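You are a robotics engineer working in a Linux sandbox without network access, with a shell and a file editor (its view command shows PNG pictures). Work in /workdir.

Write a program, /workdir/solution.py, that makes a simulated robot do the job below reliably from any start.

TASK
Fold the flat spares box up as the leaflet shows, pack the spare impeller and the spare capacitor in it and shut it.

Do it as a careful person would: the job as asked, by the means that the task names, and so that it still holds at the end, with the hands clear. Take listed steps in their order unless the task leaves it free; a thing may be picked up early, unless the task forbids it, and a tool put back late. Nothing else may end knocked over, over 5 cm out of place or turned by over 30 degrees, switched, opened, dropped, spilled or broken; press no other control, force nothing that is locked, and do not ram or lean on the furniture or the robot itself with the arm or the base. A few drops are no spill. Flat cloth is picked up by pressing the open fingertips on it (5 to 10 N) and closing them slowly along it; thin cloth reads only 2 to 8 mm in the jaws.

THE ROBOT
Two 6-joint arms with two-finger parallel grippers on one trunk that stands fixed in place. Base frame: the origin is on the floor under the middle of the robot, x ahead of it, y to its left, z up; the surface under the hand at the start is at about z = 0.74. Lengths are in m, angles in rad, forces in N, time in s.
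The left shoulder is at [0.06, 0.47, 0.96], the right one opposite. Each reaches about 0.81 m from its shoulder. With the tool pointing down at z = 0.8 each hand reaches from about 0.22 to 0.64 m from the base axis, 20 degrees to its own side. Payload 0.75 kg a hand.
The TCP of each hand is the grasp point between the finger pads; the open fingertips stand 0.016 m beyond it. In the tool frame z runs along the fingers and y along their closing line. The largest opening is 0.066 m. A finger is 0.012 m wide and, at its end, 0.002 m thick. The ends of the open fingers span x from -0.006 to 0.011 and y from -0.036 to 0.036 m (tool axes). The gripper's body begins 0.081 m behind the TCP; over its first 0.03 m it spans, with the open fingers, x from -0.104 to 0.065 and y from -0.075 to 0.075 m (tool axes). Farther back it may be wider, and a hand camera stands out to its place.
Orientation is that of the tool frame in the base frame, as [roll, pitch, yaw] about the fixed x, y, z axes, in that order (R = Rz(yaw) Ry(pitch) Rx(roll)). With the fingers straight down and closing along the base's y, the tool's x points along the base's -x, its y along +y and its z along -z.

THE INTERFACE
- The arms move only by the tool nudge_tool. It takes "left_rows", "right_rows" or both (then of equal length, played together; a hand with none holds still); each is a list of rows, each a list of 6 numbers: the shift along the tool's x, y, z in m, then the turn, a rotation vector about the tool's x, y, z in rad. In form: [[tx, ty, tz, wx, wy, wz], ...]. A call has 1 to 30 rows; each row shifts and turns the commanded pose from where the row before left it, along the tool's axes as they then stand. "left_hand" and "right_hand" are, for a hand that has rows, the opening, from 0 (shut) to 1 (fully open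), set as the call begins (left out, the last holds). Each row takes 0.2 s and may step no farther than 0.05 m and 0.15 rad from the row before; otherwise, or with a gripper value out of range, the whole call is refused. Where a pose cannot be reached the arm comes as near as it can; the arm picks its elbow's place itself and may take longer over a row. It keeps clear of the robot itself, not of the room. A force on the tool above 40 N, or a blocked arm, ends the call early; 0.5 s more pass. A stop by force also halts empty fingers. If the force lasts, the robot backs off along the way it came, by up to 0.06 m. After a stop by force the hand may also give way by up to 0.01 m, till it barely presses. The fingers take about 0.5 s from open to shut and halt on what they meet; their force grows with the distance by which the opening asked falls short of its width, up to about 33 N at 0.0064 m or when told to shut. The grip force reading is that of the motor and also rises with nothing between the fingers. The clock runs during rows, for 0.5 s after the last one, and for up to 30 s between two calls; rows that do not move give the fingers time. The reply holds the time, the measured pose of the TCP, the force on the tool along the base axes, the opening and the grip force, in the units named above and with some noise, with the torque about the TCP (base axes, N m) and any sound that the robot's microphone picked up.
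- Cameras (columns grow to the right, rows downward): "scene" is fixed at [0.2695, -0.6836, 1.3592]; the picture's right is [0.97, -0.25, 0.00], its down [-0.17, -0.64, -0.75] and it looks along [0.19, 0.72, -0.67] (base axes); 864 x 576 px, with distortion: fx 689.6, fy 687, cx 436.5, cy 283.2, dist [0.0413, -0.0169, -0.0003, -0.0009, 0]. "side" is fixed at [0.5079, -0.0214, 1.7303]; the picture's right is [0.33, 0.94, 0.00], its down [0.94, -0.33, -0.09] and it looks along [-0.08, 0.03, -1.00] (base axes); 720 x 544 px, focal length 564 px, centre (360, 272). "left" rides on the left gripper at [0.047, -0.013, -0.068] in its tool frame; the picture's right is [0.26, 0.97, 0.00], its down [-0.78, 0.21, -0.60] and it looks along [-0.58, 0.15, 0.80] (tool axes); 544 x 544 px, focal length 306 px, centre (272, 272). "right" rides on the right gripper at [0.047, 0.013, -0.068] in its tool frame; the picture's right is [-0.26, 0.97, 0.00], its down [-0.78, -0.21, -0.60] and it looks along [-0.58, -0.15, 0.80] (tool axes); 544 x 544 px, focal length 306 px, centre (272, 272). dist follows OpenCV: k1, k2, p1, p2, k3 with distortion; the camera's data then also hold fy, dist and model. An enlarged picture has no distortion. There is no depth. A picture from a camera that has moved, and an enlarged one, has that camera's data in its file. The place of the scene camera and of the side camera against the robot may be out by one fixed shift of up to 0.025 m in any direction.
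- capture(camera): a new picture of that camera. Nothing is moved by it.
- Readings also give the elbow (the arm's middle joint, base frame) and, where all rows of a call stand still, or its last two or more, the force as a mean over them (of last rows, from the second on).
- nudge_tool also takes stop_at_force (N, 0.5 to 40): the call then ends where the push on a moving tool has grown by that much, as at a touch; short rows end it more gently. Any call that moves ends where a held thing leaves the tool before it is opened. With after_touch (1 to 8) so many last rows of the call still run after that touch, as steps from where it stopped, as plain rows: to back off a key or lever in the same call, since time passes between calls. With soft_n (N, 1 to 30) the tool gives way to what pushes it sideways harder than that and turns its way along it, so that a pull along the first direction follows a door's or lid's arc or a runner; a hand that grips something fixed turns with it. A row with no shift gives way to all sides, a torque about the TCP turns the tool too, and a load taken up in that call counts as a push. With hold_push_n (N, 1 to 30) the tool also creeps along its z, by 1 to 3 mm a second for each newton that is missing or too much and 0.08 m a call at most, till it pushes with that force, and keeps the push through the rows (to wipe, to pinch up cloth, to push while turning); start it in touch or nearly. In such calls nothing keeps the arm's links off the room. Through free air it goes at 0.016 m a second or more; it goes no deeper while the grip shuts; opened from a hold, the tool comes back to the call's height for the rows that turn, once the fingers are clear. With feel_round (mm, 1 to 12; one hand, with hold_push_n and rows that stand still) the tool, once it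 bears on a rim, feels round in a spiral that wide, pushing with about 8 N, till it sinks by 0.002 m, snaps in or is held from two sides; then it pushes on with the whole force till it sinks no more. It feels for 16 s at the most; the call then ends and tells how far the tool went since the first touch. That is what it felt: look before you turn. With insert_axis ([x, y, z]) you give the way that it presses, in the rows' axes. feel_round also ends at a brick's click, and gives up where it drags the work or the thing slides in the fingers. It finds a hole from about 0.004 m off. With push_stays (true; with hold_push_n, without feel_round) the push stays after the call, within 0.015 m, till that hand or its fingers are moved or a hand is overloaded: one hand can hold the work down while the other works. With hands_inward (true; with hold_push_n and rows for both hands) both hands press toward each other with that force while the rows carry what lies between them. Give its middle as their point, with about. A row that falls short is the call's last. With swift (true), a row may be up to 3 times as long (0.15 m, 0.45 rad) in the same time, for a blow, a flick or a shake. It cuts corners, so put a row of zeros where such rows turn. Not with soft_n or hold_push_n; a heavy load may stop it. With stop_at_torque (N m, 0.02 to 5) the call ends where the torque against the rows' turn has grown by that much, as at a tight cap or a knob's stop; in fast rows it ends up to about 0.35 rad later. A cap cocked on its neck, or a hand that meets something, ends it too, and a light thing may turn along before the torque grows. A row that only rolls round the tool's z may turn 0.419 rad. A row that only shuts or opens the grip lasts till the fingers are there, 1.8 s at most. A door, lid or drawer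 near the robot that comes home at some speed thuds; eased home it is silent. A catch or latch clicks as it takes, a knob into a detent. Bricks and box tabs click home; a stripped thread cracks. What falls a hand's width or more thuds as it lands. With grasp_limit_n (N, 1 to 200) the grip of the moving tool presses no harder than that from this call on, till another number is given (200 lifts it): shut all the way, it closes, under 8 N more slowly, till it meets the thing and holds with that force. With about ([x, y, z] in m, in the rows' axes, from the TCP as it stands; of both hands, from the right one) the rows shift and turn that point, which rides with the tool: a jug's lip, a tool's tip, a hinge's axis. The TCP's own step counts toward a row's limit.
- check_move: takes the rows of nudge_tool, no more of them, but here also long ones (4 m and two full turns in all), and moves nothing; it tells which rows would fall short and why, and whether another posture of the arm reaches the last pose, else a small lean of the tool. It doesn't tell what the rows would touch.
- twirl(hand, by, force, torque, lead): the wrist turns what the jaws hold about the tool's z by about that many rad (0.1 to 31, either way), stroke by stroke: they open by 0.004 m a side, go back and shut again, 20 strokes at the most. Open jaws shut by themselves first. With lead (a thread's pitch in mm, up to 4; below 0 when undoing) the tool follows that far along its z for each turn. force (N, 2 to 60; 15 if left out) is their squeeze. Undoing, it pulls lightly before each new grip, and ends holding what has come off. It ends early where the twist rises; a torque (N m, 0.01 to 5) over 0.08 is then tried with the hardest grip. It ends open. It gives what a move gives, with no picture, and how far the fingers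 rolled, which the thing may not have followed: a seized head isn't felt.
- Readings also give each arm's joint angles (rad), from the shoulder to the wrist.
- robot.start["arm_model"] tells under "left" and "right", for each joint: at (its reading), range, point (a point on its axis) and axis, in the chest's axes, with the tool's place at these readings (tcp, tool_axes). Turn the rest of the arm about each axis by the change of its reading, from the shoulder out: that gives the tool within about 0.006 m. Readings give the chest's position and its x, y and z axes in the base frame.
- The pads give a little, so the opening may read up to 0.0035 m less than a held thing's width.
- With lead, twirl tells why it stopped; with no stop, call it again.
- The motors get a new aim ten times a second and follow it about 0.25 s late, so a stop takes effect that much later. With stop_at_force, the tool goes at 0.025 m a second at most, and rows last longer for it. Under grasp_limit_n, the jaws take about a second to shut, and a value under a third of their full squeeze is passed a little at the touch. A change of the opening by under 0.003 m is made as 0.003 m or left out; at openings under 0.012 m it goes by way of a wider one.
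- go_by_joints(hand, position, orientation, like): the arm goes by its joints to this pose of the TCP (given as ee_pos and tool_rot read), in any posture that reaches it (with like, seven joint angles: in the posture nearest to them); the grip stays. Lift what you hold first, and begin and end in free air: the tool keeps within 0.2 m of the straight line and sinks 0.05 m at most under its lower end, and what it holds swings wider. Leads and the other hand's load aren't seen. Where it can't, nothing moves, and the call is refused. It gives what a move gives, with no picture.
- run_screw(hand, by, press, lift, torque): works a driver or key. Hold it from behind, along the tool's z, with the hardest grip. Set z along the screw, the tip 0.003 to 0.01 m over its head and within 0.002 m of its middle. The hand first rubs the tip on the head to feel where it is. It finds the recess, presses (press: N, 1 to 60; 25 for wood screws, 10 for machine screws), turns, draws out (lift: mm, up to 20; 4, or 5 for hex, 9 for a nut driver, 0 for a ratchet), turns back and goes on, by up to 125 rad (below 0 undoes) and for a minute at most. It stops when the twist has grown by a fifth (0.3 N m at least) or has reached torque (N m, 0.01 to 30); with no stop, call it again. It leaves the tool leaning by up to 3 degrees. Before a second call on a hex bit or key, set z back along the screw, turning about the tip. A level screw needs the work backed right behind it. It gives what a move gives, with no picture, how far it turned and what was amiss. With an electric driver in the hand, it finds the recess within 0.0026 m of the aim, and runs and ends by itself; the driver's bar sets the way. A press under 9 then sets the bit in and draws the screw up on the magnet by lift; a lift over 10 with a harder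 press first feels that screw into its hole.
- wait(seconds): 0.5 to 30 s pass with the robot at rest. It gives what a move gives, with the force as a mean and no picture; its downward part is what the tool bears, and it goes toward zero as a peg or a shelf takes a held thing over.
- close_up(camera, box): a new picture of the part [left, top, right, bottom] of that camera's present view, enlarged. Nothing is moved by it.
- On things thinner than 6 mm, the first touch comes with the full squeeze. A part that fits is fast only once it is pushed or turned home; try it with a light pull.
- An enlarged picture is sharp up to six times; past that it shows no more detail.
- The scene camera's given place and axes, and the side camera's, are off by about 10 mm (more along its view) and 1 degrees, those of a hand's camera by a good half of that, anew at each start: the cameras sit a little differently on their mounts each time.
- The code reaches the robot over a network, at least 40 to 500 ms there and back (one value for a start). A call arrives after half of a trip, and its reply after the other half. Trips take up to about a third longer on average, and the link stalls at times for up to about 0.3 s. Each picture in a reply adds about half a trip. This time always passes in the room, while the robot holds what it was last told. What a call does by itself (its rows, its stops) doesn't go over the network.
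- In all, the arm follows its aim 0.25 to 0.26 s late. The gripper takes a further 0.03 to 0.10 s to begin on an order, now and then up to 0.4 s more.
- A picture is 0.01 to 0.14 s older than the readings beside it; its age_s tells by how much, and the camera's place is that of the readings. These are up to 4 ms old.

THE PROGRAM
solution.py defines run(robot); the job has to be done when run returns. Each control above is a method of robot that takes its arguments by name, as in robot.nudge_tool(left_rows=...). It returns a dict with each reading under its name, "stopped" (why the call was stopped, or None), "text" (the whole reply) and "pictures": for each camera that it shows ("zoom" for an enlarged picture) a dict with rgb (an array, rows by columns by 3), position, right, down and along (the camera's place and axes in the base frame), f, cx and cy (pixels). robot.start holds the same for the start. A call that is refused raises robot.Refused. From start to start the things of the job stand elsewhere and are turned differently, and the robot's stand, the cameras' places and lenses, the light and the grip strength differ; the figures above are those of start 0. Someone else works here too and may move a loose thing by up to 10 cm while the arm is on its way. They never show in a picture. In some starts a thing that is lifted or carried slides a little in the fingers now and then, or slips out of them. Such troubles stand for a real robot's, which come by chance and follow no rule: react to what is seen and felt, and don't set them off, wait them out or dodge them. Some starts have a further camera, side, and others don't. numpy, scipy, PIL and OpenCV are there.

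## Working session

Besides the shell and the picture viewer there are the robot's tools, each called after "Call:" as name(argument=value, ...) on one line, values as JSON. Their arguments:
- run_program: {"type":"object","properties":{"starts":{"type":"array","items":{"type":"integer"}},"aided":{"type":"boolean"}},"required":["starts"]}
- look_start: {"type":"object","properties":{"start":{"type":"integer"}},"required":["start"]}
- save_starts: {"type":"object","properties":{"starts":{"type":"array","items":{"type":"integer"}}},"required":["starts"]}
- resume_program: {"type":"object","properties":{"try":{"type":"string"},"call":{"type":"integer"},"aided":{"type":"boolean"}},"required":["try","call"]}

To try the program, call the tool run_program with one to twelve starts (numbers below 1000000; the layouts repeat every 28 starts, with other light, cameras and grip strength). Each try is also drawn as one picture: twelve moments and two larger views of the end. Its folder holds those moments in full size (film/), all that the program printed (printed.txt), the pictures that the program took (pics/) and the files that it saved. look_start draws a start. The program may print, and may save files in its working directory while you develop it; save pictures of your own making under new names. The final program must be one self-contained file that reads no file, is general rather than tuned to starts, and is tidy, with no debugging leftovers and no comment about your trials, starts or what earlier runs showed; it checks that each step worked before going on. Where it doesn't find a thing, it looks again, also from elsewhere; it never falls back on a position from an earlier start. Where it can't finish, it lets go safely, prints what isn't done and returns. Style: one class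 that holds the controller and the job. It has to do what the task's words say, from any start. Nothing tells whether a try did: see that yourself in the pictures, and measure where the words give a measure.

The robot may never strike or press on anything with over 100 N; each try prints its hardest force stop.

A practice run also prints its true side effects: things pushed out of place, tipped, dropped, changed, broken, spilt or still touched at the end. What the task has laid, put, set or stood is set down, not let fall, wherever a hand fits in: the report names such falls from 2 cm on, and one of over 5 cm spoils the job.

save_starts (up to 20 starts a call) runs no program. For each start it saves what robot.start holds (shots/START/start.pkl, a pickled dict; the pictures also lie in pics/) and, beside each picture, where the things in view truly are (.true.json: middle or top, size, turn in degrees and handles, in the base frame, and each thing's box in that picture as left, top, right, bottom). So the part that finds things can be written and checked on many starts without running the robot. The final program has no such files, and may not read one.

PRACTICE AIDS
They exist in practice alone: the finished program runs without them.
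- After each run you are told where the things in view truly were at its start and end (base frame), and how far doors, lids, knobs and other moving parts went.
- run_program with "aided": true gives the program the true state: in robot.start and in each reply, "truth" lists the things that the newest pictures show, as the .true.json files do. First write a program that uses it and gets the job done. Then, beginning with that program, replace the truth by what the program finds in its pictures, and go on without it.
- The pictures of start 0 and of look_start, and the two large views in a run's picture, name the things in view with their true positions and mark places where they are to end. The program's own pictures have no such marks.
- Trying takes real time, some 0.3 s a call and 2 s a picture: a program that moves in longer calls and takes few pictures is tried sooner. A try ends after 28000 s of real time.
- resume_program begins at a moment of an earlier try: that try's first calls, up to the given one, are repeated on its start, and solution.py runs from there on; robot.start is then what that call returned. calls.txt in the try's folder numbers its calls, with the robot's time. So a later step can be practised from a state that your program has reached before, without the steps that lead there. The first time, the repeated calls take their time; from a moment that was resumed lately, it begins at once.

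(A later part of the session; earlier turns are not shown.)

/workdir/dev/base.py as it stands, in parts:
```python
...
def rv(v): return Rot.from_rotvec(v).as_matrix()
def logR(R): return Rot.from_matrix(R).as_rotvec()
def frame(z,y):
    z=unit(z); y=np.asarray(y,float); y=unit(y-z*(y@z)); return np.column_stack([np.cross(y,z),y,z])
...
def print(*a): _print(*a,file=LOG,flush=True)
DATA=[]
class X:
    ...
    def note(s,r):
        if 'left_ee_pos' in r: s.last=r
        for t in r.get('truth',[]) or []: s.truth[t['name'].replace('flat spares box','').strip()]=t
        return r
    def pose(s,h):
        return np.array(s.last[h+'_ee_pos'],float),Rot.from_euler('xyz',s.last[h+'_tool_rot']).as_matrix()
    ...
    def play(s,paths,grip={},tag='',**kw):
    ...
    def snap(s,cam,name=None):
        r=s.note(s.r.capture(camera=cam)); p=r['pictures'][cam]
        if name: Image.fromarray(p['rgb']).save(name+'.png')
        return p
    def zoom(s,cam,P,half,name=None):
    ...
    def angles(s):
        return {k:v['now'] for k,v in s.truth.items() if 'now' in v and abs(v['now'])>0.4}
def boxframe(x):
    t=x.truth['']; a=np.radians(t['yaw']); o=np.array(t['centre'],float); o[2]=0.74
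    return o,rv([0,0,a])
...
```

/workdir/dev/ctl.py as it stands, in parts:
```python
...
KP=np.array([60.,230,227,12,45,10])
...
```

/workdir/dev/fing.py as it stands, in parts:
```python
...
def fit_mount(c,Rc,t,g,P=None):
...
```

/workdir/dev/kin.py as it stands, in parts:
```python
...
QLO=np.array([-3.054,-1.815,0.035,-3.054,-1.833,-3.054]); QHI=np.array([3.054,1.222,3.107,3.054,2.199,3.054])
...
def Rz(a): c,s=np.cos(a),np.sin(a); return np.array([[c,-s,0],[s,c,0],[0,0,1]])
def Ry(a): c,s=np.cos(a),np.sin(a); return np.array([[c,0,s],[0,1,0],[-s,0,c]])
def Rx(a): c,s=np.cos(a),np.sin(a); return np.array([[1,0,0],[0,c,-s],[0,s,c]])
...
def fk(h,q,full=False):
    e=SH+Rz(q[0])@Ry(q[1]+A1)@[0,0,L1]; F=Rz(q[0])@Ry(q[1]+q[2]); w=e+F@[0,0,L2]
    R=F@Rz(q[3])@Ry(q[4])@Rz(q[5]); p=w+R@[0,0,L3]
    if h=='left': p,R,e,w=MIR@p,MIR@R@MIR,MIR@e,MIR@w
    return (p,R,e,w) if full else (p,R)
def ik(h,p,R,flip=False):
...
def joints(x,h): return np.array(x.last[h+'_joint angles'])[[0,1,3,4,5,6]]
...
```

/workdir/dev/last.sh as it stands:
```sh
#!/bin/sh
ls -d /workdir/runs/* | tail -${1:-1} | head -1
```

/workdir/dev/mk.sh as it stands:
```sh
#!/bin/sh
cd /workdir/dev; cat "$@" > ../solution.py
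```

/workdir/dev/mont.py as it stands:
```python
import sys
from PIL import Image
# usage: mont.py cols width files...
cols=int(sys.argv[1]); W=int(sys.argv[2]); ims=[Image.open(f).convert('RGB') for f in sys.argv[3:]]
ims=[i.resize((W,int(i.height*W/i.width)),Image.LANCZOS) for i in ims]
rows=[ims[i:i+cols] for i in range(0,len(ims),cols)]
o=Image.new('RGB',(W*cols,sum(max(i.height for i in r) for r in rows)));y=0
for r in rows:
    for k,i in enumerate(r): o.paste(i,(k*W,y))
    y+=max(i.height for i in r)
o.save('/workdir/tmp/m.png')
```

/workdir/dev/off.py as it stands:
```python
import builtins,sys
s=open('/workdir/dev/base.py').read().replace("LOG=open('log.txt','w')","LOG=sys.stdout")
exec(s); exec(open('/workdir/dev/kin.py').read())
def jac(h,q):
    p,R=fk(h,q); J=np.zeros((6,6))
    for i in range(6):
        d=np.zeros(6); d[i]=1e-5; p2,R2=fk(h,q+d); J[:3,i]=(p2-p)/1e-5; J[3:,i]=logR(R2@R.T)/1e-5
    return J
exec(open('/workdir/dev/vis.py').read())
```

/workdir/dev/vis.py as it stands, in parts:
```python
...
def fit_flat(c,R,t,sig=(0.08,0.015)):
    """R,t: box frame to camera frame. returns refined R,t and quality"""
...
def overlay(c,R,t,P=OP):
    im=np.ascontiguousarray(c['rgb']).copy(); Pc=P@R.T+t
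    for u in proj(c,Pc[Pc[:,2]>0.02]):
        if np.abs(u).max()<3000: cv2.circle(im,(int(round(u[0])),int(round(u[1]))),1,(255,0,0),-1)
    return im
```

```bash
cd /workdir; sed -i 's/^FP=.*/FP=np.array([0.007,-0.0028,0.0,0.0023,0.016,0.3468,0.0925,0.2081,0.4163])/' dev/fing.py
cat > dev/ctl2.py <<'E'
NOMR={'left':np.array([[0.2558,-0.7759,-0.5767],[0.9667,0.2053,0.1526],[0,-0.5966,0.8026]]),'right':np.array([[-0.2558,-0.7759,-0.5767],[0.9667,-0.2053,-0.1526],[0,-0.5966,0.8026]])}
NOMT={'left':np.array([0.0474,-0.0127,-0.0675]),'right':np.array([0.0475,0.0126,-0.0683])}
for _h in NOMR: _u,_,_v=np.linalg.svd(NOMR[_h]); NOMR[_h]=_u@_v
PLAY=np.array([0.004,0.018,0.007,0.006,0.007,0.009]); KP=np.array([60.,230,227,12,45,10])
def jac(h,q):
    p,R=fk(h,q); J=np.zeros((6,6))
    for i in range(6):
        d=np.zeros(6); d[i]=1e-5; p2,R2=fk(h,q+d); J[:3,i]=(p2-p)/1e-5; J[3:,i]=logR(R2@R.T)/1e-5
    return J
def ikn(h,p,R,near):
    best=None
    for f in (False,True):
        q=ik(h,p,R,f)
        if q is None: raise RuntimeError(f'out of reach {h} {p}')
        for j in (3,5): q[j]+=2*np.pi*np.round((near[j]-q[j])/(2*np.pi))
        if best is None or np.abs(q-near).sum()<np.abs(best-near).sum(): best=q
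    return best
def TIP(side=0,gap=0.0): return np.array([0.002,side*gap/2,0.016])
def tool(y,lean=0,roll=0):
    """fingers down, tool y at azimuth y (deg); lean about tool y (+: tips toward tool +x), then roll about the horizontal tool x (+: +y finger goes down)"""
    a=np.radians(y); return frame([0,0,-1],[np.cos(a),np.sin(a),0])@Rx(np.radians(roll))@Ry(np.radians(lean))
class C(X):
    """goals are in the box frame (mm); B[h]=(origin,R) of the box in that arm's readings"""
    def __init__(s,robot):
        super().__init__(robot)
        s.q={}; s.way={}; s.force={}; s.tip={h:TIP() for h in H}; s.bias={h:np.array([0,0.015,0,0.004,0.003,0]) for h in H}
        s.B={h:boxframe(s) for h in H}; s.mount={}
        for h in H: s.sync(h)
    def aim(s,h):
        p,R=fk(h,s.q[h]); o,B=s.B[h]; return B.T@(p+R@s.tip[h]-o)*1000,B.T@R
    def at(s,h):
        p,R=s.pose(h); o,B=s.B[h]; return B.T@(p+R@s.tip[h]-o)*1000,B.T@R
    def solve(s,h,p,R,near=None,flip=False):
        o,B=s.B[h]; R=B@R; p=o+B@np.array(p,float)/1000-R@s.tip[h]
        return ik(h,p,R,flip) if near is None else ikn(h,p,R,near)
    def follow(s,qs,force={},grip={},tag='',free=False,**kw):
        paths={}
        for h,Q in qs.items():
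            out=[]; f0=s.force[h]; f1=np.array(force.get(h,f0),float)
            for k,q in enumerate(Q):
                s.way[h]=np.clip(s.way[h]+(q-s.q[h])/0.002,-1,1); s.q[h]=q
                f=s.B[h][1]@(f0+(f1-f0)*(k+1)/len(Q))
                qc=q+s.way[h]*PLAY-s.bias[h]+(jac(h,q)[:3].T@f)/KP
                if np.any(qc<QLO) or np.any(qc>QHI): print('LIMIT',h,qc)
                out.append(fk(h,qc))
            s.force[h]=f1; paths[h]=out
        n=max(len(v) for v in paths.values())
        for h in paths: paths[h]+=[paths[h][-1]]*(n-len(paths[h]))
        cur={h:s.cmd[h] for h in paths}; out={h:[] for h in paths}
        for k in range(n):
            m=max(max(np.linalg.norm(paths[h][k][0]-cur[h][0])/0.048,np.linalg.norm(logR(cur[h][1].T@paths[h][k][1]))/0.145) for h in paths); m=max(1,int(np.ceil(m)))
            for h in paths:
                (p,R),(p1,R1)=cur[h],paths[h][k]; w=logR(R.T@R1)
                out[h]+=[(p+(p1-p)*i/m,R@rv(w*i/m)) for i in range(1,m+1)]; cur[h]=paths[h][k]
        r=s.play(out,{h:g/66. for h,g in grip.items()},tag,**kw)
        if r['stopped']:
            for h in qs: s.q[h]=ikn(h,*s.pose(h),joints(s,h)); s.way[h]=np.zeros(6); s.force[h]=np.zeros(3)
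        elif free:
            for h in qs:
                e=ikn(h,*s.pose(h),s.q[h])-s.q[h]; s.bias[h]+=0.6*np.clip(e,-.02,.02)*(abs(s.q[h][4])>0.25 or np.array([1,1,1,0,1,0]))
        if 'out of reach' in r['text']: raise SystemExit('short')
        return r
    def sync(s,h,lift=0.0):
        p,R=s.pose(h); p=p+[0,0,lift]
        s.note(s.r.go_by_joints(hand=h,position=list(map(float,p)),orientation=list(map(float,Rot.from_matrix(R).as_euler('xyz'))),like=list(map(float,s.last[h+'_joint angles']))))
        s.cmd[h]=(p,R); s.q[h]=ikn(h,p,R,joints(s,h)); s.way[h]=np.zeros(6); s.force[h]=np.zeros(3)
    def show(s,hs,tag=''):
        r=s.last
        DATA.append(({k:v for k,v in r.items() if k not in('pictures','text')},dict(s.cmd),tag,dict(s.q))); pickle.dump(DATA,open('data.pkl','wb'))
        if tag is None: return
        for h in hs:
            p,R=s.at(h); q,Q=s.aim(h)
            print(f"{tag} {h[0]}",np.round(p,1),'e',np.round(p-q,1),np.round(np.degrees(logR(R@Q.T)),1),'F',np.round(s.B[h][1].T@r[h+'_force']).astype(int),'g',round(r[h+'_finger_gap']*1000,1),round(r[h+'_finger_force']),end_info(s))
        ex=[l for l in r['text'].split('\n') if not l.startswith(('left_','right_','left joints','right joints','chest','clock','stops so','stopped in'))]
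        if ex: print('   TEXT',ex)
    def mv(s,step=20,turn=0.1,hold=0,force={},grip={},tag='',free=False,kw={},**goals):
        goals={h:(g if isinstance(g,list) else [g]) for h,g in goals.items()}
        qs={h:[] for h in goals}; cur={h:s.aim(h) for h in goals}; near=dict(s.q)
        for k in range(max(len(g) for g in goals.values())):
            nxt={h:g[min(k,len(g)-1)] for h,g in goals.items()}
            nxt={h:(cur[h][0] if p is None else np.array(p,float),cur[h][1] if R is None else R) for h,(p,R) in nxt.items()}
            n=max(max(1,int(np.ceil(np.linalg.norm(nxt[h][0]-cur[h][0])/step)),int(np.ceil(np.linalg.norm(logR(cur[h][1].T@nxt[h][1]))/turn))) for h in goals)
            for h in goals:
                (p,R),(p1,R1)=cur[h],nxt[h]; w=logR(R.T@R1)
                for i in range(1,n+1):
                    near[h]=s.solve(h,p+(p1-p)*i/n,R@rv(w*i/n),near[h]); qs[h].append(near[h])
            cur=nxt
        for h in qs: qs[h]+=[qs[h][-1]]*hold
        return s.follow(qs,force,grip,tag,free,**kw)
    def jmv(s,grip={},tag='j',flip={},**goals):
        q1={h:s.solve(h,p,R,None,flip.get(h,False)) for h,(p,R) in goals.items()}
        n=int(max(np.max(np.abs(q1[h]-s.q[h])/[0.06,0.06,0.08,0.12,0.12,0.14]) for h in goals))+1
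        return s.follow({h:[s.q[h]+(q1[h]-s.q[h])*i/n for i in range(1,n+1)] for h in goals},{h:np.zeros(3) for h in goals},grip,tag,True)
    def calib(s,h):
        c=s.snap(h); d,_,rms=fit_mount(c,NOMR[h],NOMT[h],s.last[h+'_finger_gap']); s.mount[h]=(rv(d[:3])@NOMR[h],NOMT[h]+d[3:]); print('mount',h,d,rms)
    def look(s,h,name=None):
        c=s.snap(h); p,R=s.pose(h); Rc=R@s.mount[h][0]; pc=p+R@s.mount[h][1]; o,B=s.B[h]
        R1,t1,qual=fit_flat(c,Rc.T@B,Rc.T@(o-pc)); o1,B1=pc+Rc@t1,Rc@R1
        if name: Image.fromarray(overlay(c,R1,t1)).save(name+'.png')
        a0=s.at(h)[0]
        if qual['n']>40: s.B[h]=(o1,B1)
        print('look',h,qual,'tip',np.round(s.at(h)[0],1),'moved',np.round(s.at(h)[0]-a0,1),np.round(np.degrees(logR(B1.T@B)),1))
def end_info(s):
    t=s.truth['']; return f"| {s.angles()} {np.round(np.array(t['centre'])*1000,1)} {t['yaw']} {t['tilt']}"
E
cat > dev/e6.py <<'E'
def run(robot):
    x=C(robot); h='right'
    x.jmv(left=([-60,330,250],tool(80)),right=([-119,0,70],tool(180)))
    x.calib(h); x.look(h,'a')
    for tr,(fz,sq) in enumerate(((12,55),(20,53))):
        x.tip[h]=TIP(-1,0.066); R0=tool(180,0,3.5)
        x.mv(right=([-86,0,30],R0),free=True,grip={h:66}); x.look(h,'b')
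        x.mv(right=([-86,0,18],R0),free=True,step=5); x.look(h)
        x.mv(right=([-86,0,3],R0),step=3,tag='down')
        x.mv(right=(None,None),hold=3,force={h:[0,0,-fz]},tag='press'); x.look(h,f'c{tr}')
        x.zoom('scene',x.B[h][0]+x.B[h][1]@[-.12,0,0.01],0.05,f'z{tr}_0')
        for g in (60,sq):
            x.mv(right=(None,None),hold=3,grip={h:g},tag=f'close {g}')
        x.tip[h]=TIP(-1,sq/1000)
        for a in (0,-4,-8,-12,-18,-24):
            x.mv(right=(None,tool(180,0,a)),turn=0.02,tag=f'roll {a}',grip={h:sq})
            if a in(0,-12,-24): x.zoom('scene',x.B[h][0]+x.B[h][1]@[-.12,0,0.01],0.05,f'z{tr}_{-a+1}')
        x.mv(right=(None,None),hold=3,grip={h:66},tag='open')
        x.mv(right=(x.aim(h)[0]+[0,0,60],None),force={h:[0,0,0]},tag='up')
        if x.angles(): break
E
cd dev; ./mk.sh base.py kin.py vis.py fing.py ctl2.py e6.py; cd ..; python3 - <<'E'
exec(open('/workdir/dev/off.py').read()); exec(open('/workdir/dev/fing.py').read()); exec(open('/workdir/dev/ctl2.py').read())
B=Rz(np.radians(10)); o=np.array([.456,-.031,.74])
for y in (0,180):
  for a in (3,-24):
    R=B@tool(y,0,a); print(y,a,R[:,1],R[:,2],ik('right',o+B@[-.119,0,.016],R))
print(ik('left',o+B@[-.06,.33,.25],B@tool(80)))
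E
```

```text
0 3 [ 0.9835  0.1734 -0.0523] [-0.0515 -0.0091 -0.9986] [0.9681 0.8177 1.3381 0.0437 1.0229 2.3409]
0 -24 [0.8997 0.1586 0.4067] [ 0.4006  0.0706 -0.9135] [ 1.1139  0.6979  1.6606 -0.6054  0.615   2.9811]
180 3 [-0.9835 -0.1734 -0.0523] [ 0.0515  0.0091 -0.9986] [ 0.9982  0.7758  1.4237 -0.0488  0.9071 -0.7178]
180 -24 [-0.8997 -0.1586  0.4067] [-0.4006 -0.0706 -0.9135] [ 0.8781  1.0338  0.9602  0.2674  1.4783 -0.9368]
[ 0.5881 -0.0498  1.8651  0.      1.3263  0.5881]
```

Call:
run_program(starts=[0], aided=true)

```text
start 0: the program ran to its end; ended at 35 s after 26 calls; force stops 1, the hardest at 40 N; side effects: none; picture: runs/012_start0/film.png
truly, at the start (base frame, m): flat spares box middle [0.456, -0.031, 0.741], turned 10.0 degrees; spare impeller middle [0.522, -0.322, 0.752], turned 36.0 degrees; flat spares box inside top [0.456, -0.029, 0.743], turned 10.0 degrees; spare capacitor middle [0.493, 0.332, 0.752], turned 87.0 degrees; flat spares box left lid wing middle [0.315, 0.146, 0.741], turned to 0.0 degrees (shut 90.0, open 0.0); flat spares box left back ear middle [0.321, 0.047, 0.741], turned to 0.0 degrees (shut 90.0, open 0.0); flat spares box lid middle [0.424, 0.161, 0.741], turned to 0.0 degrees (shut 90.0, open 0.0); flat spares box back wall middle [0.439, 0.068, 0.741], turned to -0.0 degrees (shut 90.0, open 0.0); flat spares box left front ear middle [0.355, -0.152, 0.741], turned to -0.0 degrees (shut 90.0, open 0.0); flat spares box left side middle [0.338, -0.051, 0.741], turned to 0.0 degrees (shut 90.0, open 0.0); flat spares box lid flap middle [0.409, 0.251, 0.741], turned to 0.0 degrees (shut 90.0, open 0.0); flat spares box front wall middle [0.473, -0.13, 0.741], turned to -0.0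 degrees (shut 90.0, open 0.0); flat spares box wall top middle [0.477, -0.157, 0.741], turned to -0.0 degrees (shut 90.0, open 0.0); flat spares box inner wall middle [0.482, -0.183, 0.741], turned to 0.0 degrees (shut 90.0, open 0.0); flat spares box right lid wing middle [0.531, 0.183, 0.741], turned to 0.0 degrees (shut 90.0, open 0.0); flat spares box right back ear middle [0.558, 0.087, 0.741], turned to 0.0 degrees (shut 90.0, open 0.0)
truly, at the end (base frame, m): flat spares box middle [0.459, -0.029, 0.741], turned 9.0 degrees; spare impeller middle [0.522, -0.322, 0.752], turned 36.0 degrees; flat spares box inside top [0.459, -0.028, 0.743], turned 9.0 degrees; spare capacitor middle [0.493, 0.332, 0.752], turned 87.0 degrees; flat spares box left side middle [0.341, -0.049, 0.742], turned to 0.3 degrees (shut 90.0, open 0.0); flat spares box left back ear middle [0.325, 0.049, 0.742], turned to 0.6 degrees (shut 90.0, open 0.0); flat spares box left front ear middle [0.358, -0.15, 0.742], turned to 0.2 degrees (shut 90.0, open 0.0); flat spares box back wall middle [0.443, 0.07, 0.742], turned to 0.1 degrees (shut 90.0, open 0.0); flat spares box front wall middle [0.476, -0.128, 0.742], turned to 0.2 degrees (shut 90.0, open 0.0); flat spares box wall top middle [0.48, -0.155, 0.742], turned to -0.0 degrees (shut 90.0, open 0.0); flat spares box inner wall middle [0.485, -0.181, 0.742], turned to -0.0 degrees (shut 90.0, open 0.0); flat spares box left lid wing middle [0.318, 0.148, 0.742], turned to 0.1 degrees (shut 90.0, open 0.0); flat spares box lid middle [0.427, 0.163, 0.742], turned to -0.2 degrees (shut 90.0, open 0.0); flat spares box right side middle [0.578, -0.01, 0.741], turned to -0.0 degrees (shut 90.0, open 0.0); flat spares box right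 back ear middle [0.561, 0.089, 0.742], turned to 0.0 degrees (shut 90.0, open 0.0); flat spares box right front ear middle [0.595, -0.111, 0.742], turned to 0.0 degrees (shut 90.0, open 0.0)
truly, parts that move: flat spares box left lid wing turns from 90 (shut) to 0 (open) degrees: 0 at the start, 0 to 0.1 on the way, 0.1 at the end; flat spares box left back ear turns from 90 (shut) to 0 (open) degrees: 0 at the start, 0 to 0.6 on the way, 0.6 at the end; flat spares box lid turns from 90 (shut) to 0 (open) degrees: 0 at the start, -0.2 to 0 on the way, -0.2 at the end; flat spares box back wall turns from 90 (shut) to 0 (open) degrees: -0 at the start, -0 to 0.2 on the way, 0.1 at the end; flat spares box left front ear turns from 90 (shut) to 0 (open) degrees: -0 at the start, -0 to 0.2 on the way, 0.2 at the end; flat spares box left side turns from 90 (shut) to 0 (open) degrees: 0 at the start, 0 to 0.3 on the way, 0.3 at the end; flat spares box lid flap turns from 90 (shut) to 0 (open) degrees: 0 at the start, 0 to 0 on the way, 0 at the end; flat spares box front wall turns from 90 (shut) to 0 (open) degrees: -0 at the start, -0 to 0.2 on the way, 0.2 at the end
```

```bash
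cd /workdir; d=$(dev/last.sh); cat $d/log.txt; ls $d
```

```text
j l [-58.1 332.3 247.8] e [ 1.9  2.3 -2.2] [ 0.4 -0.3 -0.3] F [ 7 -7  2] g 66.1 0 | {} [456. -31. 741.] 10.0 0
j r [-120.7   -1.4   64.2] e [-1.7 -1.4 -5.8] [-0.2  0.3  0.3] F [-6 -8  2] g 66.1 0 | {} [456. -31. 741.] 10.0 0
mount right [ 0.0011  0.003  -0.006   0.0012  0.0001  0.0001] 0.07899589953985887
look right {'n': 157, 'share': np.float64(0.89), 'rms': 0.32} tip [-121.5   -6.5   65. ] moved [-0.8 -5.1  0.7] [0.8 2.4 1. ]
 r [-86.2  -1.3  28.5] e [-0.2 -1.3 -1.5] [-0.3 -0.  -0.1] F [2 2 3] g 66.1 0 | {} [456. -31. 741.] 10.0 0
look right {'n': 145, 'share': np.float64(0.83), 'rms': 0.35} tip [-84.1  -3.7  27.1] moved [ 2.1 -2.4 -1.4] [-0.5 -0.2 -0.5]
 r [-86.9   0.7  16.7] e [-0.9  0.7 -1.3] [-0.1  0.1  0.4] F [2 1 4] g 66.1 0 | {} [456. -31. 741.] 10.0 0
look right {'n': 141, 'share': np.float64(0.86), 'rms': 0.36} tip [-86.7   0.3  17.3] moved [ 0.2 -0.4  0.6] [-0.   0.1  0. ]
down r [-87.6  -1.    4.2] e [-1.6 -1.   1.2] [-0.3  0.2 -0.1] F [-2 -2 13] g 66.1 0 | {} [456. -31. 741.] 10.0 0
press r [-87.7  -0.9   3.9] e [-1.7 -0.9  0.9] [-0.2  0.3 -0.1] F [ 1  0 26] g 66.1 0 | {} [456. -31. 741.] 10.0 0
look right {'n': 147, 'share': np.float64(0.88), 'rms': 0.4} tip [-86.9  -0.4   3.9] moved [ 0.8  0.6 -0. ] [-0.  -0.1 -0.1]
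close 60 r [-89.3  -0.5   3.1] e [-4.1 -1.   0.1] [-0.3  0.7 -0.1] F [-4 -5 26] g 60.4 2 | {} [456. -31. 741.] 10.0 0
close 55 r [-89.7  -0.2   3.3] e [-4.5 -0.7  0.3] [-0.4  0.7  0. ] F [-3 -1 26] g 56.6 7 | {} [454. -31. 741.] 9.0 0
roll 0 r [-93.7  -1.1   2.6] e [-3.  -1.7 -0. ] [-0.5  0.4 -0.3] F [-10  -9  17] g 54.0 0 | {} [454. -31. 741.] 9.0 0
roll -4 r [-93.1  -2.    1.9] e [-2.5 -2.5 -0.7] [-0.8  0.2  0. ] F [-10  -8  18] g 53.6 0 | {} [455. -31. 741.] 9.0 0
roll -8 r [-92.8  -2.7   1.4] e [-2.1 -3.3 -1.2] [-1.1  0.1  0.1] F [-12  -9  19] g 53.6 0 | {} [455. -31. 741.] 9.0 0
roll -12 r [-93.   -3.    0.7] e [-2.3 -3.5 -1.9] [-1.  -0.3  0.5] F [-12  -7  17] g 53.6 0 | {} [455. -31. 741.] 10.0 0
roll -18 r [-91.9  -3.7  -0.3] e [-1.2 -4.2 -2.9] [-1.5 -0.4  0.5] F [-14  -9  18] g 52.8 0 | {} [455. -31. 741.] 10.0 0
roll -24 r [-91.4  -3.9  -1. ] e [-0.7 -4.5 -3.6] [-1.7 -1.   0.8] F [-14  -8  17] g 52.8 0 | {} [456. -30. 741.] 10.0 0
STOP stopped in row 1 (right hand): the force on the tool passed its limit at 40 N (the readings are from after the
open r [-92.   -3.2   1.4] e [-1.3 -3.8 -1.3] [-1.3 -0.5  0.8] F [6 6 6] g 65.0 0 | {'left back ear': 0.6} [460. -29. 741.] 9.0 0
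up r [-89.4  -2.1  69.1] e [2.6 1.1 7.7] [ 0.2 -1.1 -0.4] F [ 4  3 -4] g 59.7 0 | {'left back ear': 0.6} [459. -29. 741.] 9.0 0
a.png
b.png
c0.png
calls.txt
data.pkl
film
film.png
log.txt
pics
printed.txt
solution.py
z0_0.pkl
z0_0.png
z0_1.pkl
z0_1.png
z0_13.pkl
z0_13.png
z0_25.pkl
z0_25.png
```

```bash
cd /workdir; d=$(dev/last.sh); python3 dev/mont.py 3 500 $d/z0_0.png $d/z0_1.png $d/z0_13.png $d/z0_25.png $d/c0.png $d/a.png
```

```text
(no output)
```

View /workdir/tmp/m.png

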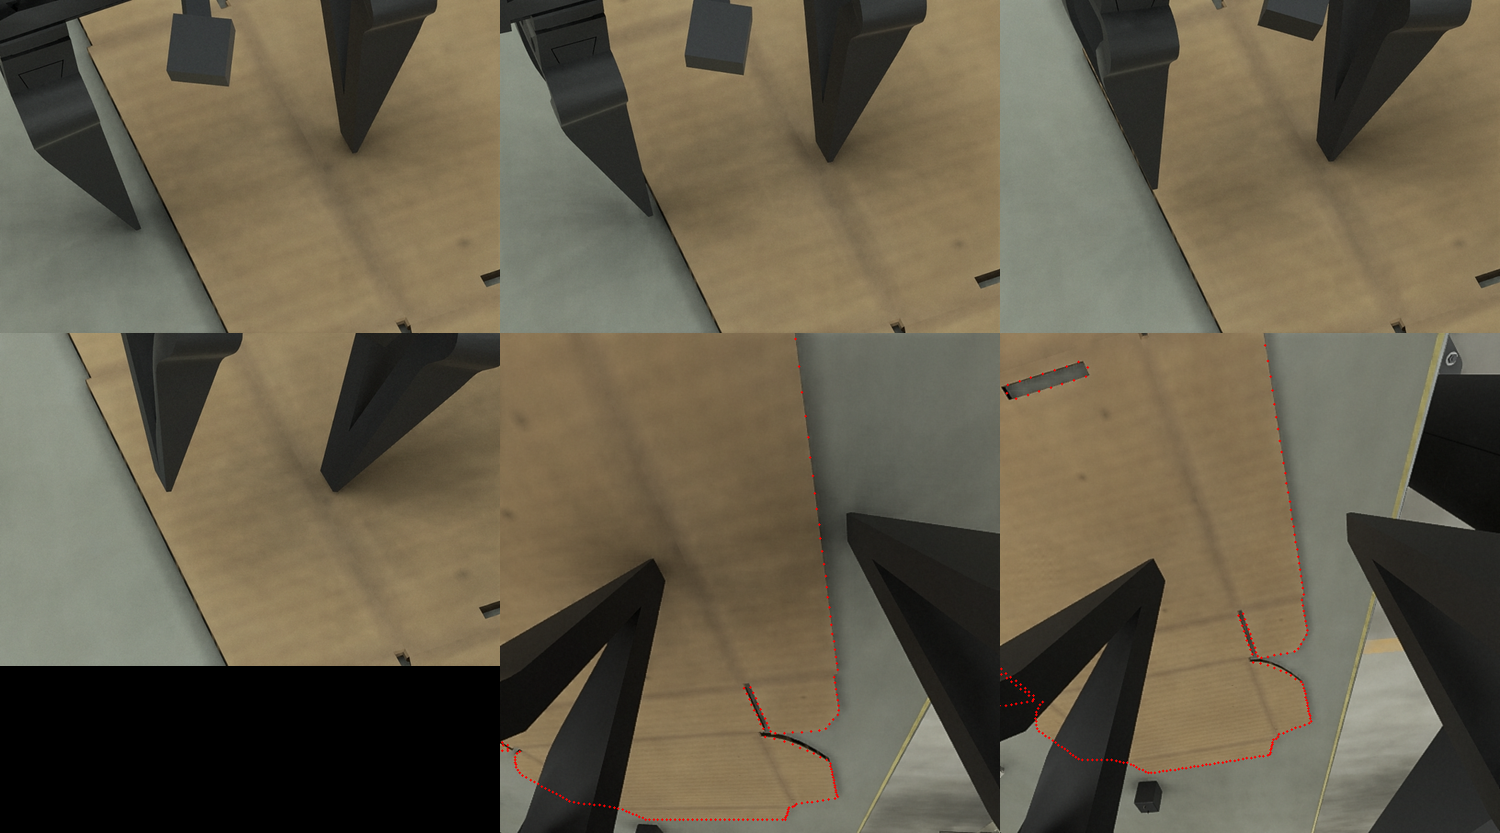

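```bash
cd /workdir; sed -i 's/abs(v\[.now.\])>0.4/abs(v["now"])>0.25/' dev/base.py
cat > dev/e7.py <<'E'
def run(robot):
    x=C(robot); h='right'
    x.jmv(left=([-60,330,250],tool(80)),right=([-119,0,70],tool(180)))
    x.calib(h); x.look(h,'a')
    def z(n,y=0): x.zoom('scene',x.B[h][0]+x.B[h][1]@[-.125,y,0.01],0.04,n)
    def place(p,R0,g=66):
        x.tip[h]=TIP(-1,g/1000)
        x.mv(right=([*p,30],R0),free=True,grip={h:g},tag=None); x.look(h)
        x.mv(right=([*p,16],R0),free=True,step=5,tag=None); x.look(h)
        x.mv(right=([*p,8],R0),free=True,step=5,tag=None)
    R0=tool(180,0,4)
    place([-81,0],R0)
    x.mv(right=([-81,0,3],R0),step=3,hold=2,force={h:[0,0,-12]},tag='press')
    for g in (60,57,54,51,48):
        x.mv(right=(None,None),hold=3,grip={h:g},tag=f'close {g}')
    z('z0')
    x.mv(right=(x.aim(h)[0]+[0,0,30],None),force={h:[0,0,0]},step=3,tag='up')
    place([-81,0],R0)
    x.mv(right=([-81,0,3],R0),step=3,hold=2,force={h:[0,0,-12]},tag='press')
    x.mv(right=(None,None),hold=3,grip={h:0},kw={'grasp_limit_n':10},tag=f'close')
    for a in (3,2,1,0,-2,-6):
        x.mv(right=(None,tool(180,0,a)),turn=0.02,tag=f'roll {a}')
    z('z1')
    x.mv(right=(x.aim(h)[0]+[0,0,30],None),force={h:[0,0,0]},step=3,grip={h:50},kw={'grasp_limit_n':200},tag='up')
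    R0=tool(180,0,0)
    place([-99,-130],R0,50); z('z2',-.13)
    x.mv(right=([-99,-130,0],R0),step=3,hold=2,force={h:[0,0,-3]},tag='press'); z('z3',-.13)
    x.mv(right=(None,None),hold=5,grip={h:0},kw={'grasp_limit_n':15},tag=f'close'); z('z4',-.13)
    x.tip[h]=TIP(); p=x.aim(h)[0]
    for k in (3,6,10,20,30):
        x.mv(right=(p+[0,0,k],None),force={h:[0,0,0]},step=3,tag=f'up {k}')
    z('z5',-.13); x.snap('scene','s')
    x.mv(right=(None,None),hold=3,grip={h:50},tag=f'open')
    x.mv(right=(p+[0,0,70],None),tag='up')
E
cd dev; ./mk.sh base.py kin.py vis.py fing.py ctl2.py e7.py
```

```text
(no output)
```

Call:
run_program(starts=[0], aided=true)

```text
start 0: the program ran to its end; ended at 78 s after 52 calls; force stops 0; side effects: none; picture: runs/013_start0/film.png
truly, at the start (base frame, m): flat spares box middle [0.456, -0.031, 0.741], turned 10.0 degrees; spare impeller middle [0.522, -0.322, 0.752], turned 36.0 degrees; flat spares box inside top [0.456, -0.029, 0.743], turned 10.0 degrees; spare capacitor middle [0.493, 0.332, 0.752], turned 87.0 degrees; flat spares box left lid wing middle [0.315, 0.146, 0.741], turned to 0.0 degrees (shut 90.0, open 0.0); flat spares box left back ear middle [0.321, 0.047, 0.741], turned to 0.0 degrees (shut 90.0, open 0.0); flat spares box lid middle [0.424, 0.161, 0.741], turned to 0.0 degrees (shut 90.0, open 0.0); flat spares box back wall middle [0.439, 0.068, 0.741], turned to -0.0 degrees (shut 90.0, open 0.0); flat spares box left front ear middle [0.355, -0.152, 0.741], turned to -0.0 degrees (shut 90.0, open 0.0); flat spares box left side middle [0.338, -0.051, 0.741], turned to 0.0 degrees (shut 90.0, open 0.0); flat spares box lid flap middle [0.409, 0.251, 0.741], turned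 to 0.0 degrees (shut 90.0, open 0.0); flat spares box front wall middle [0.473, -0.13, 0.741], turned to -0.0 degrees (shut 90.0, open 0.0); flat spares box wall top middle [0.477, -0.157, 0.741], turned to -0.0 degrees (shut 90.0, open 0.0); flat spares box inner wall middle [0.482, -0.183, 0.741], turned to 0.0 degrees (shut 90.0, open 0.0); flat spares box right lid wing middle [0.531, 0.183, 0.741], turned to 0.0 degrees (shut 90.0, open 0.0); flat spares box right back ear middle [0.558, 0.087, 0.741], turned to 0.0 degrees (shut 90.0, open 0.0)
truly, at the end (base frame, m): flat spares box middle [0.467, -0.04, 0.742], turned 5.0 degrees; spare impeller middle [0.522, -0.322, 0.752], turned 36.0 degrees; flat spares box inside top [0.467, -0.039, 0.743], turned 5.0 degrees; spare capacitor middle [0.493, 0.332, 0.752], turned 87.0 degrees; flat spares box left front ear middle [0.356, -0.152, 0.741], turned to 0.0 degrees (shut 90.0, open 0.0); flat spares box left side middle [0.347, -0.05, 0.742], turned to -0.0 degrees (shut 90.0, open 0.0); flat spares box wall top middle [0.477, -0.167, 0.742], turned to -0.0 degrees (shut 90.0, open 0.0); flat spares box front wall middle [0.475, -0.14, 0.742], turned to 0.1 degrees (shut 90.0, open 0.0); flat spares box inner wall middle [0.48, -0.193, 0.742], turned to -0.0 degrees (shut 90.0, open 0.0); flat spares box left back ear middle [0.34, 0.05, 0.742], turned to 0.1 degrees (shut 90.0, open 0.0); flat spares box right front ear middle [0.595, -0.133, 0.742], turned to 0.1 degrees (shut 90.0, open 0.0); flat spares box back wall middle [0.459, 0.06, 0.742], turned to -0.0 degrees (shut 90.0, open 0.0); flat spares box lid flap middle [0.444, 0.245, 0.741], turned to 0.0 degrees (shut 90.0, open 0.0); flat spares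 box right side middle [0.587, -0.031, 0.742], turned to 0.1 degrees (shut 90.0, open 0.0); flat spares box left lid wing middle [0.342, 0.149, 0.742], turned to 0.1 degrees (shut 90.0, open 0.0); flat spares box lid middle [0.452, 0.154, 0.741], turned to 0.0 degrees (shut 90.0, open 0.0)
truly, parts that move: flat spares box left lid wing turns from 90 (shut) to 0 (open) degrees: 0 at the start, 0 to 0.1 on the way, 0.1 at the end; flat spares box left back ear turns from 90 (shut) to 0 (open) degrees: 0 at the start, 0 to 0.1 on the way, 0.1 at the end; flat spares box lid turns from 90 (shut) to 0 (open) degrees: 0 at the start, -0.1 to 0 on the way, 0 at the end; flat spares box back wall turns from 90 (shut) to 0 (open) degrees: -0 at the start, -0 to 0.1 on the way, -0 at the end; flat spares box left front ear turns from 90 (shut) to 0 (open) degrees: -0 at the start, -0.2 to -0 on the way, 0 at the end; flat spares box left side turns from 90 (shut) to 0 (open) degrees: 0 at the start, 0 to 11.2 on the way, -0 at the end; flat spares box lid flap turns from 90 (shut) to 0 (open) degrees: 0 at the start, 0 to 0 on the way, 0 at the end; flat spares box front wall turns from 90 (shut) to 0 (open) degrees: -0 at the start, -0 to 0.1 on the way, 0.1 at the end
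```

```bash
cd /workdir; d=$(dev/last.sh); cat $d/log.txt | cut -c1-260; python3 dev/mont.py 3 500 $d/z?.png
```

```text
j l [-59.  331.4 248.2] e [ 1.   1.4 -1.8] [ 0.3 -0.6 -0.4] F [ 7 -7  2] g 66.1 0 | {} [456. -31. 741.] 10.0 0
j r [-119.6   -0.3   64.9] e [-0.6 -0.3 -5.1] [-0.1  0.1  0.3] F [-3 -5  2] g 66.1 0 | {} [456. -31. 741.] 10.0 0
mount right [ 0.0011  0.003  -0.0059  0.0012  0.0001  0.0001] 0.07106811844451207
look right {'n': 155, 'share': np.float64(0.88), 'rms': 0.3} tip [-120.3   -5.3   65.9] moved [-0.6 -4.9  1. ] [0.9 2.3 1. ]
look right {'n': 153, 'share': np.float64(0.85), 'rms': 0.4} tip [-80.   -5.2  26.3] moved [ 1.6 -2.8 -0.8] [-0.6 -0.1 -0.4]
look right {'n': 145, 'share': np.float64(0.86), 'rms': 0.41} tip [-81.9   0.8  13.7] moved [ 0.5  0.4 -1. ] [-0.  0.  0.]
press r [-82.7  -0.7   3.4] e [-1.7 -0.7  0.4] [ 0.1  0.4 -0.3] F [-1 -1 22] g 66.1 0 | {} [456. -31. 741.] 10.0 0
close 60 r [-85.5  -0.8   2.7] e [-4.5 -0.8 -0.3] [ 0.1  0.8 -0.3] F [-2 -2 25] g 60.4 2 | {} [456. -31. 741.] 10.0 0
close 57 r [-86.8  -1.    2.6] e [-5.8 -1.  -0.4] [-0.   1.1 -0.3] F [-2  0 27] g 57.8 3 | {} [456. -31. 741.] 10.0 0
close 54 r [-87.5  -0.8   2.4] e [-6.5 -0.8 -0.6] [-0.   1.2 -0.3] F [-6 -4 24] g 55.9 7 | {} [455. -31. 741.] 9.0 0
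close 51 r [-86.9  -0.8   2.5] e [-5.9 -0.8 -0.5] [-0.   1.  -0.2] F [-5 -2 23] g 52.4 6 | {} [454. -32. 741.] 9.0 0
close 48 r [-86.8  -0.8   2.5] e [-5.8 -0.8 -0.5] [-0.   1.  -0.2] F [-7 -2 25] g 52.4 14 | {} [454. -32. 741.] 9.0 0
up r [-85.   -2.9  28.1] e [-4.  -2.9 -4.9] [-0.7  1.   0.3] F [ 3  4 -4] g 48.3 0 | {'left side': 0.4} [455. -33. 741.] 10.0 0
look right {'n': 142, 'share': np.float64(0.85), 'rms': 0.34} tip [-81.7   1.6  28. ] moved [1.  2.  0.8] [ 0.  -0.  -0.5]
look right {'n': 141, 'share': np.float64(0.84), 'rms': 0.37} tip [-77.3  -1.6  17.3] moved [ 0.7 -0.2 -0.2] [-0.  -0.1  0. ]
press r [-79.7  -2.9   4.4] e [ 1.3 -2.9  1.4] [-0.1 -0.  -0.5] F [ 2 -1 22] g 65.7 0 | {'left side': 0.4} [455. -33. 741.] 10.0 0
close r [-86.   -2.6   3.2] e [-5.  -2.6  0.2] [-0.5  0.9 -0.3] F [-7 -6 25] g 52.4 8 | {'left side': 0.3} [454. -33. 741.] 10.0 0
roll 3 r [-85.9  -2.5   2.7] e [-4.9 -2.5 -0.3] [-0.4  1.  -0.3] F [-13  -9  20] g 52.1 9 | {'left side': 1.6} [454. -33. 741.] 10.0 0
roll 2 r [-85.6  -2.7   2.5] e [-4.6 -2.7 -0.5] [-0.4  0.7 -0.5] F [-12 -10  19] g 52.1 10 | {'left side': 2.5} [454. -33. 741.] 10.0 0
roll 1 r [-85.2  -2.8   2.4] e [-4.2 -2.8 -0.6] [-0.7  0.7 -0.6] F [-10  -9  21] g 52.1 10 | {'left side': 3.5} [454. -33. 741.] 10.0 0
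roll 0 r [-85.1  -2.9   2.2] e [-4.1 -2.9 -0.8] [-0.6  0.5 -0.6] F [-11 -10  19] g 52.1 9 | {'left side': 4.5} [454. -33. 741.] 10.0 0
roll -2 r [-85.2  -3.4   1.9] e [-4.2 -3.4 -1.1] [-0.8  0.3 -0.6] F [-10  -9  18] g 52.1 9 | {'left side': 6.6} [454. -33. 741.] 10.0 0
roll -6 r [-84.6  -4.3   0.6] e [-3.6 -4.3 -2.4] [-0.9  0.4 -0.7] F [-11 -10  17] g 51.7 9 | {'left side': 11.1} [454. -33. 741.] 10.0 0
up r [-82.9  -2.1  29. ] e [-1.9 -2.1 -4. ] [-0.8  0.6 -0.4] F [ 0 -1 -6] g 49.0 0 | {} [455. -32. 742.] 10.0 0
look right {'n': 201, 'share': np.float64(0.83), 'rms': 0.31} tip [-101.  -129.    32.2] moved [-2.7  0.3  2.1] [ 0.4 -0.1 -0.5]
look right {'n': 152, 'share': np.float64(0.84), 'rms': 0.34} tip [ -94.8 -129.2   17.4] moved [2.1 0.2 0.1] [-0.1 -0.3  0.1]
press r [ -99.1 -129.5    3.6] e [-0.1  0.5  3.6] [ 0.4 -0.1 -0. ] F [-7 -3 14] g 48.6 0 | {'left side': 0.3} [456. -32. 742.] 10.0 0
STOP stopped in row 6 (right hand): the held thing left the tool; the commanded pose is now the measured one
close r [ -97.7 -129.3    4.2] e [1.3 0.7 4.2] [ 0.1 -0.2  0.1] F [-3 -2  0] g 0.0 0 | {} [467. -40. 742.] 5.0 0
up 3 r [-121.4 -128.7   12.3] e [1.3 0.6 5.3] [ 0.1 -0.4 -0.1] F [ 1  0 -5] g 0.0 26 | {} [467. -40. 742.] 5.0 0
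up 6 r [-121.1 -128.9   15.7] e [1.6 0.4 5.7] [ 0.1 -0.4 -0.1] F [ 1  0 -6] g 0.0 26 | {} [467. -40. 742.] 5.0 0
up 10 r [-121.7 -128.    19.4] e [0.9 1.3 5.3] [ 0.1 -0.4 -0. ] F [ 2  0 -6] g 0.0 26 | {} [467. -40. 742.] 5.0 0
up 20 r [-122.4 -127.3   29.4] e [0.3 2.  5.3] [ 0.3 -0.3 -0.1] F [-2  0 -7] g 0.0 27 | {} [467. -40. 742.] 5.0 0
up 30 r [-121.5 -125.2   41.2] e [1.2 4.2 7.1] [ 0.4 -0.4 -0. ] F [-1 -1 -6] g 0.0 26 | {} [467. -40. 742.] 5.0 0
open r [-120.5 -124.5   43.5] e [2.2 4.8 9.4] [ 0.5 -0.7 -0. ] F [ 4  2 -4] g 49.8 0 | {} [467. -40. 742.] 5.0 0
up r [-122.9 -126.1   80.9] e [-0.3  3.2  6.8] [ 0.4 -0.8  0. ] F [ 0 -1 -6] g 49.8 0 | {} [467. -40. 742.] 5.0 0
```

View /workdir/tmp/m.png

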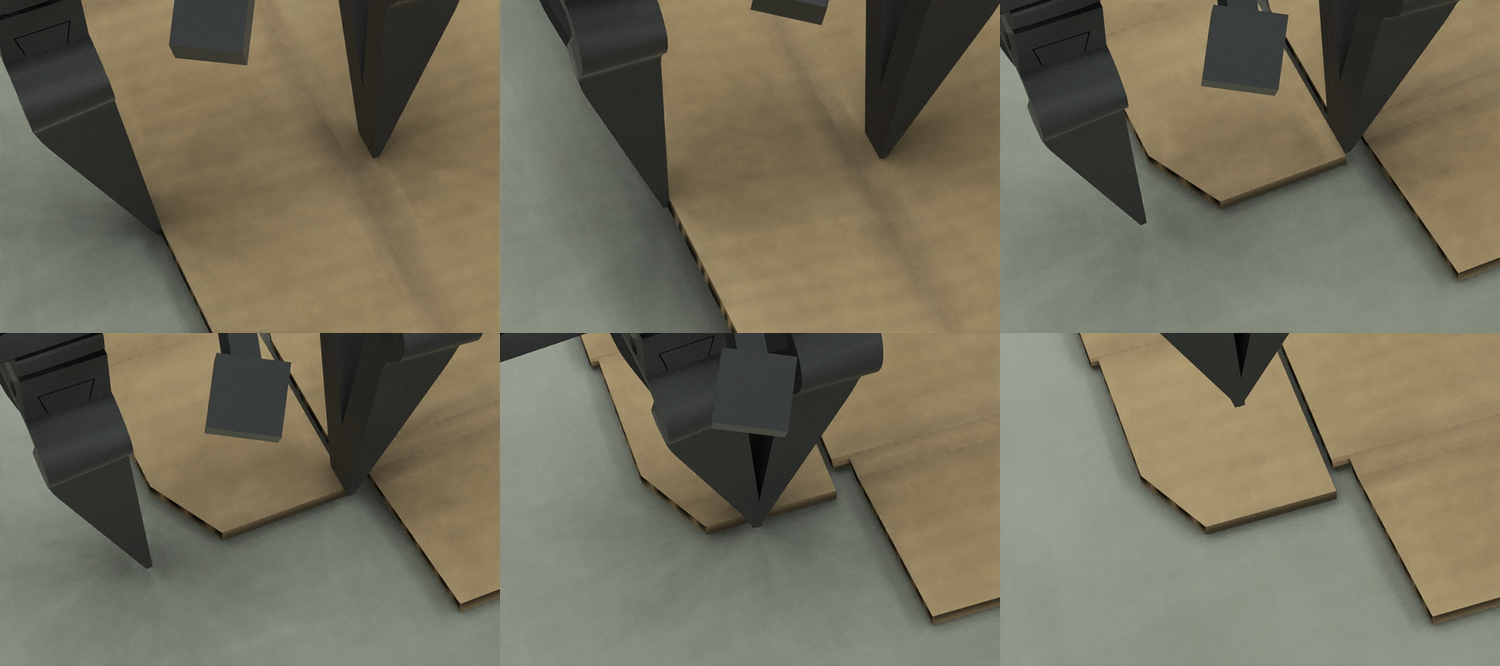

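```bash
cd /workdir; cat > dev/e8.py <<'E'
def run(robot):
    x=C(robot); h='right'; Y=-40
    x.jmv(left=([-20,200,90],tool(90,10)),right=([-119,Y,70],tool(180)))
    x.calib(h); x.look(h,'a'); x.calib('left'); x.look('left')
    def z(n): x.snap('scene',n)
    def place(p,R0,g=66):
        x.tip[h]=TIP(-1,g/1000)
        x.mv(right=([*p,30],R0),free=True,grip={h:g},tag=None); x.look(h)
        x.mv(right=([*p,16],R0),free=True,step=5,tag=None); x.look(h)
        x.mv(right=([*p,8],R0),free=True,step=5,tag=None)
    R0=tool(180,0,4)
    place([-81,Y],R0)
    x.mv(right=([-81,Y,3],R0),step=3,hold=2,force={h:[0,0,-12]},tag='press')
    x.mv(right=(None,None),hold=3,grip={h:0},kw={'grasp_limit_n':10},tag=f'close')
    x.tip[h]=TIP(-1,x.last[h+'_finger_gap'])
    for a in (-10,-20,-30,-40,-48):
        x.mv(right=(None,tool(180,0,a)),turn=0.03,force={h:[0,0,-8]},tag=f'roll {a}')
    z('z0')
    x.mv(right=(None,None),hold=3,grip={h:66},force={h:[0,0,-3]},tag='open')
    x.note(robot.wait(seconds=5)); x.show([h],'wait')
    x.mv(right=(x.aim(h)[0]+[20,0,60],None),force={h:[0,0,0]},tag='up'); z('z1')
    x.mv(left=([-20,170,15],None),grip={'left':0},free=True,tag=None)
    x.mv(left=([-20,170,3],None),step=3,hold=2,force={'left':[0,0,-8]},tag='hold')
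    x.tip[h]=TIP(-1,0.066)
    x.mv(right=([-90,Y,80],tool(180)),free=True,tag=None)
    x.tip[h]=TIP(1,0.066)
    def edge(a,r=47.5): a=np.radians(a); return np.array([-96.5-r*np.cos(a),Y,1.5+r*np.sin(a)])
    for goal in (60,75,90,105,120,135):
        a0=x.truth['left side']['now']
        p=edge(a0); x.mv(right=[(np.r_[p[0]-10,Y,75],tool(180)),(np.r_[p[0]-10,Y,max(p[2]-7,4)],None)],free=True,tag=None)
        x.mv(right=[(edge(a)+[-1.5,0,-6],None) for a in np.linspace(a0,goal,10)],step=4,tag=f'push {goal}')
        z(f'z{goal}')
        p=x.aim(h)[0]; x.mv(right=(p+[-15,0,35],None),tag='back',hold=3)
E
cd dev; ./mk.sh base.py kin.py vis.py fing.py ctl2.py e8.py
```

```text
(no output)
```

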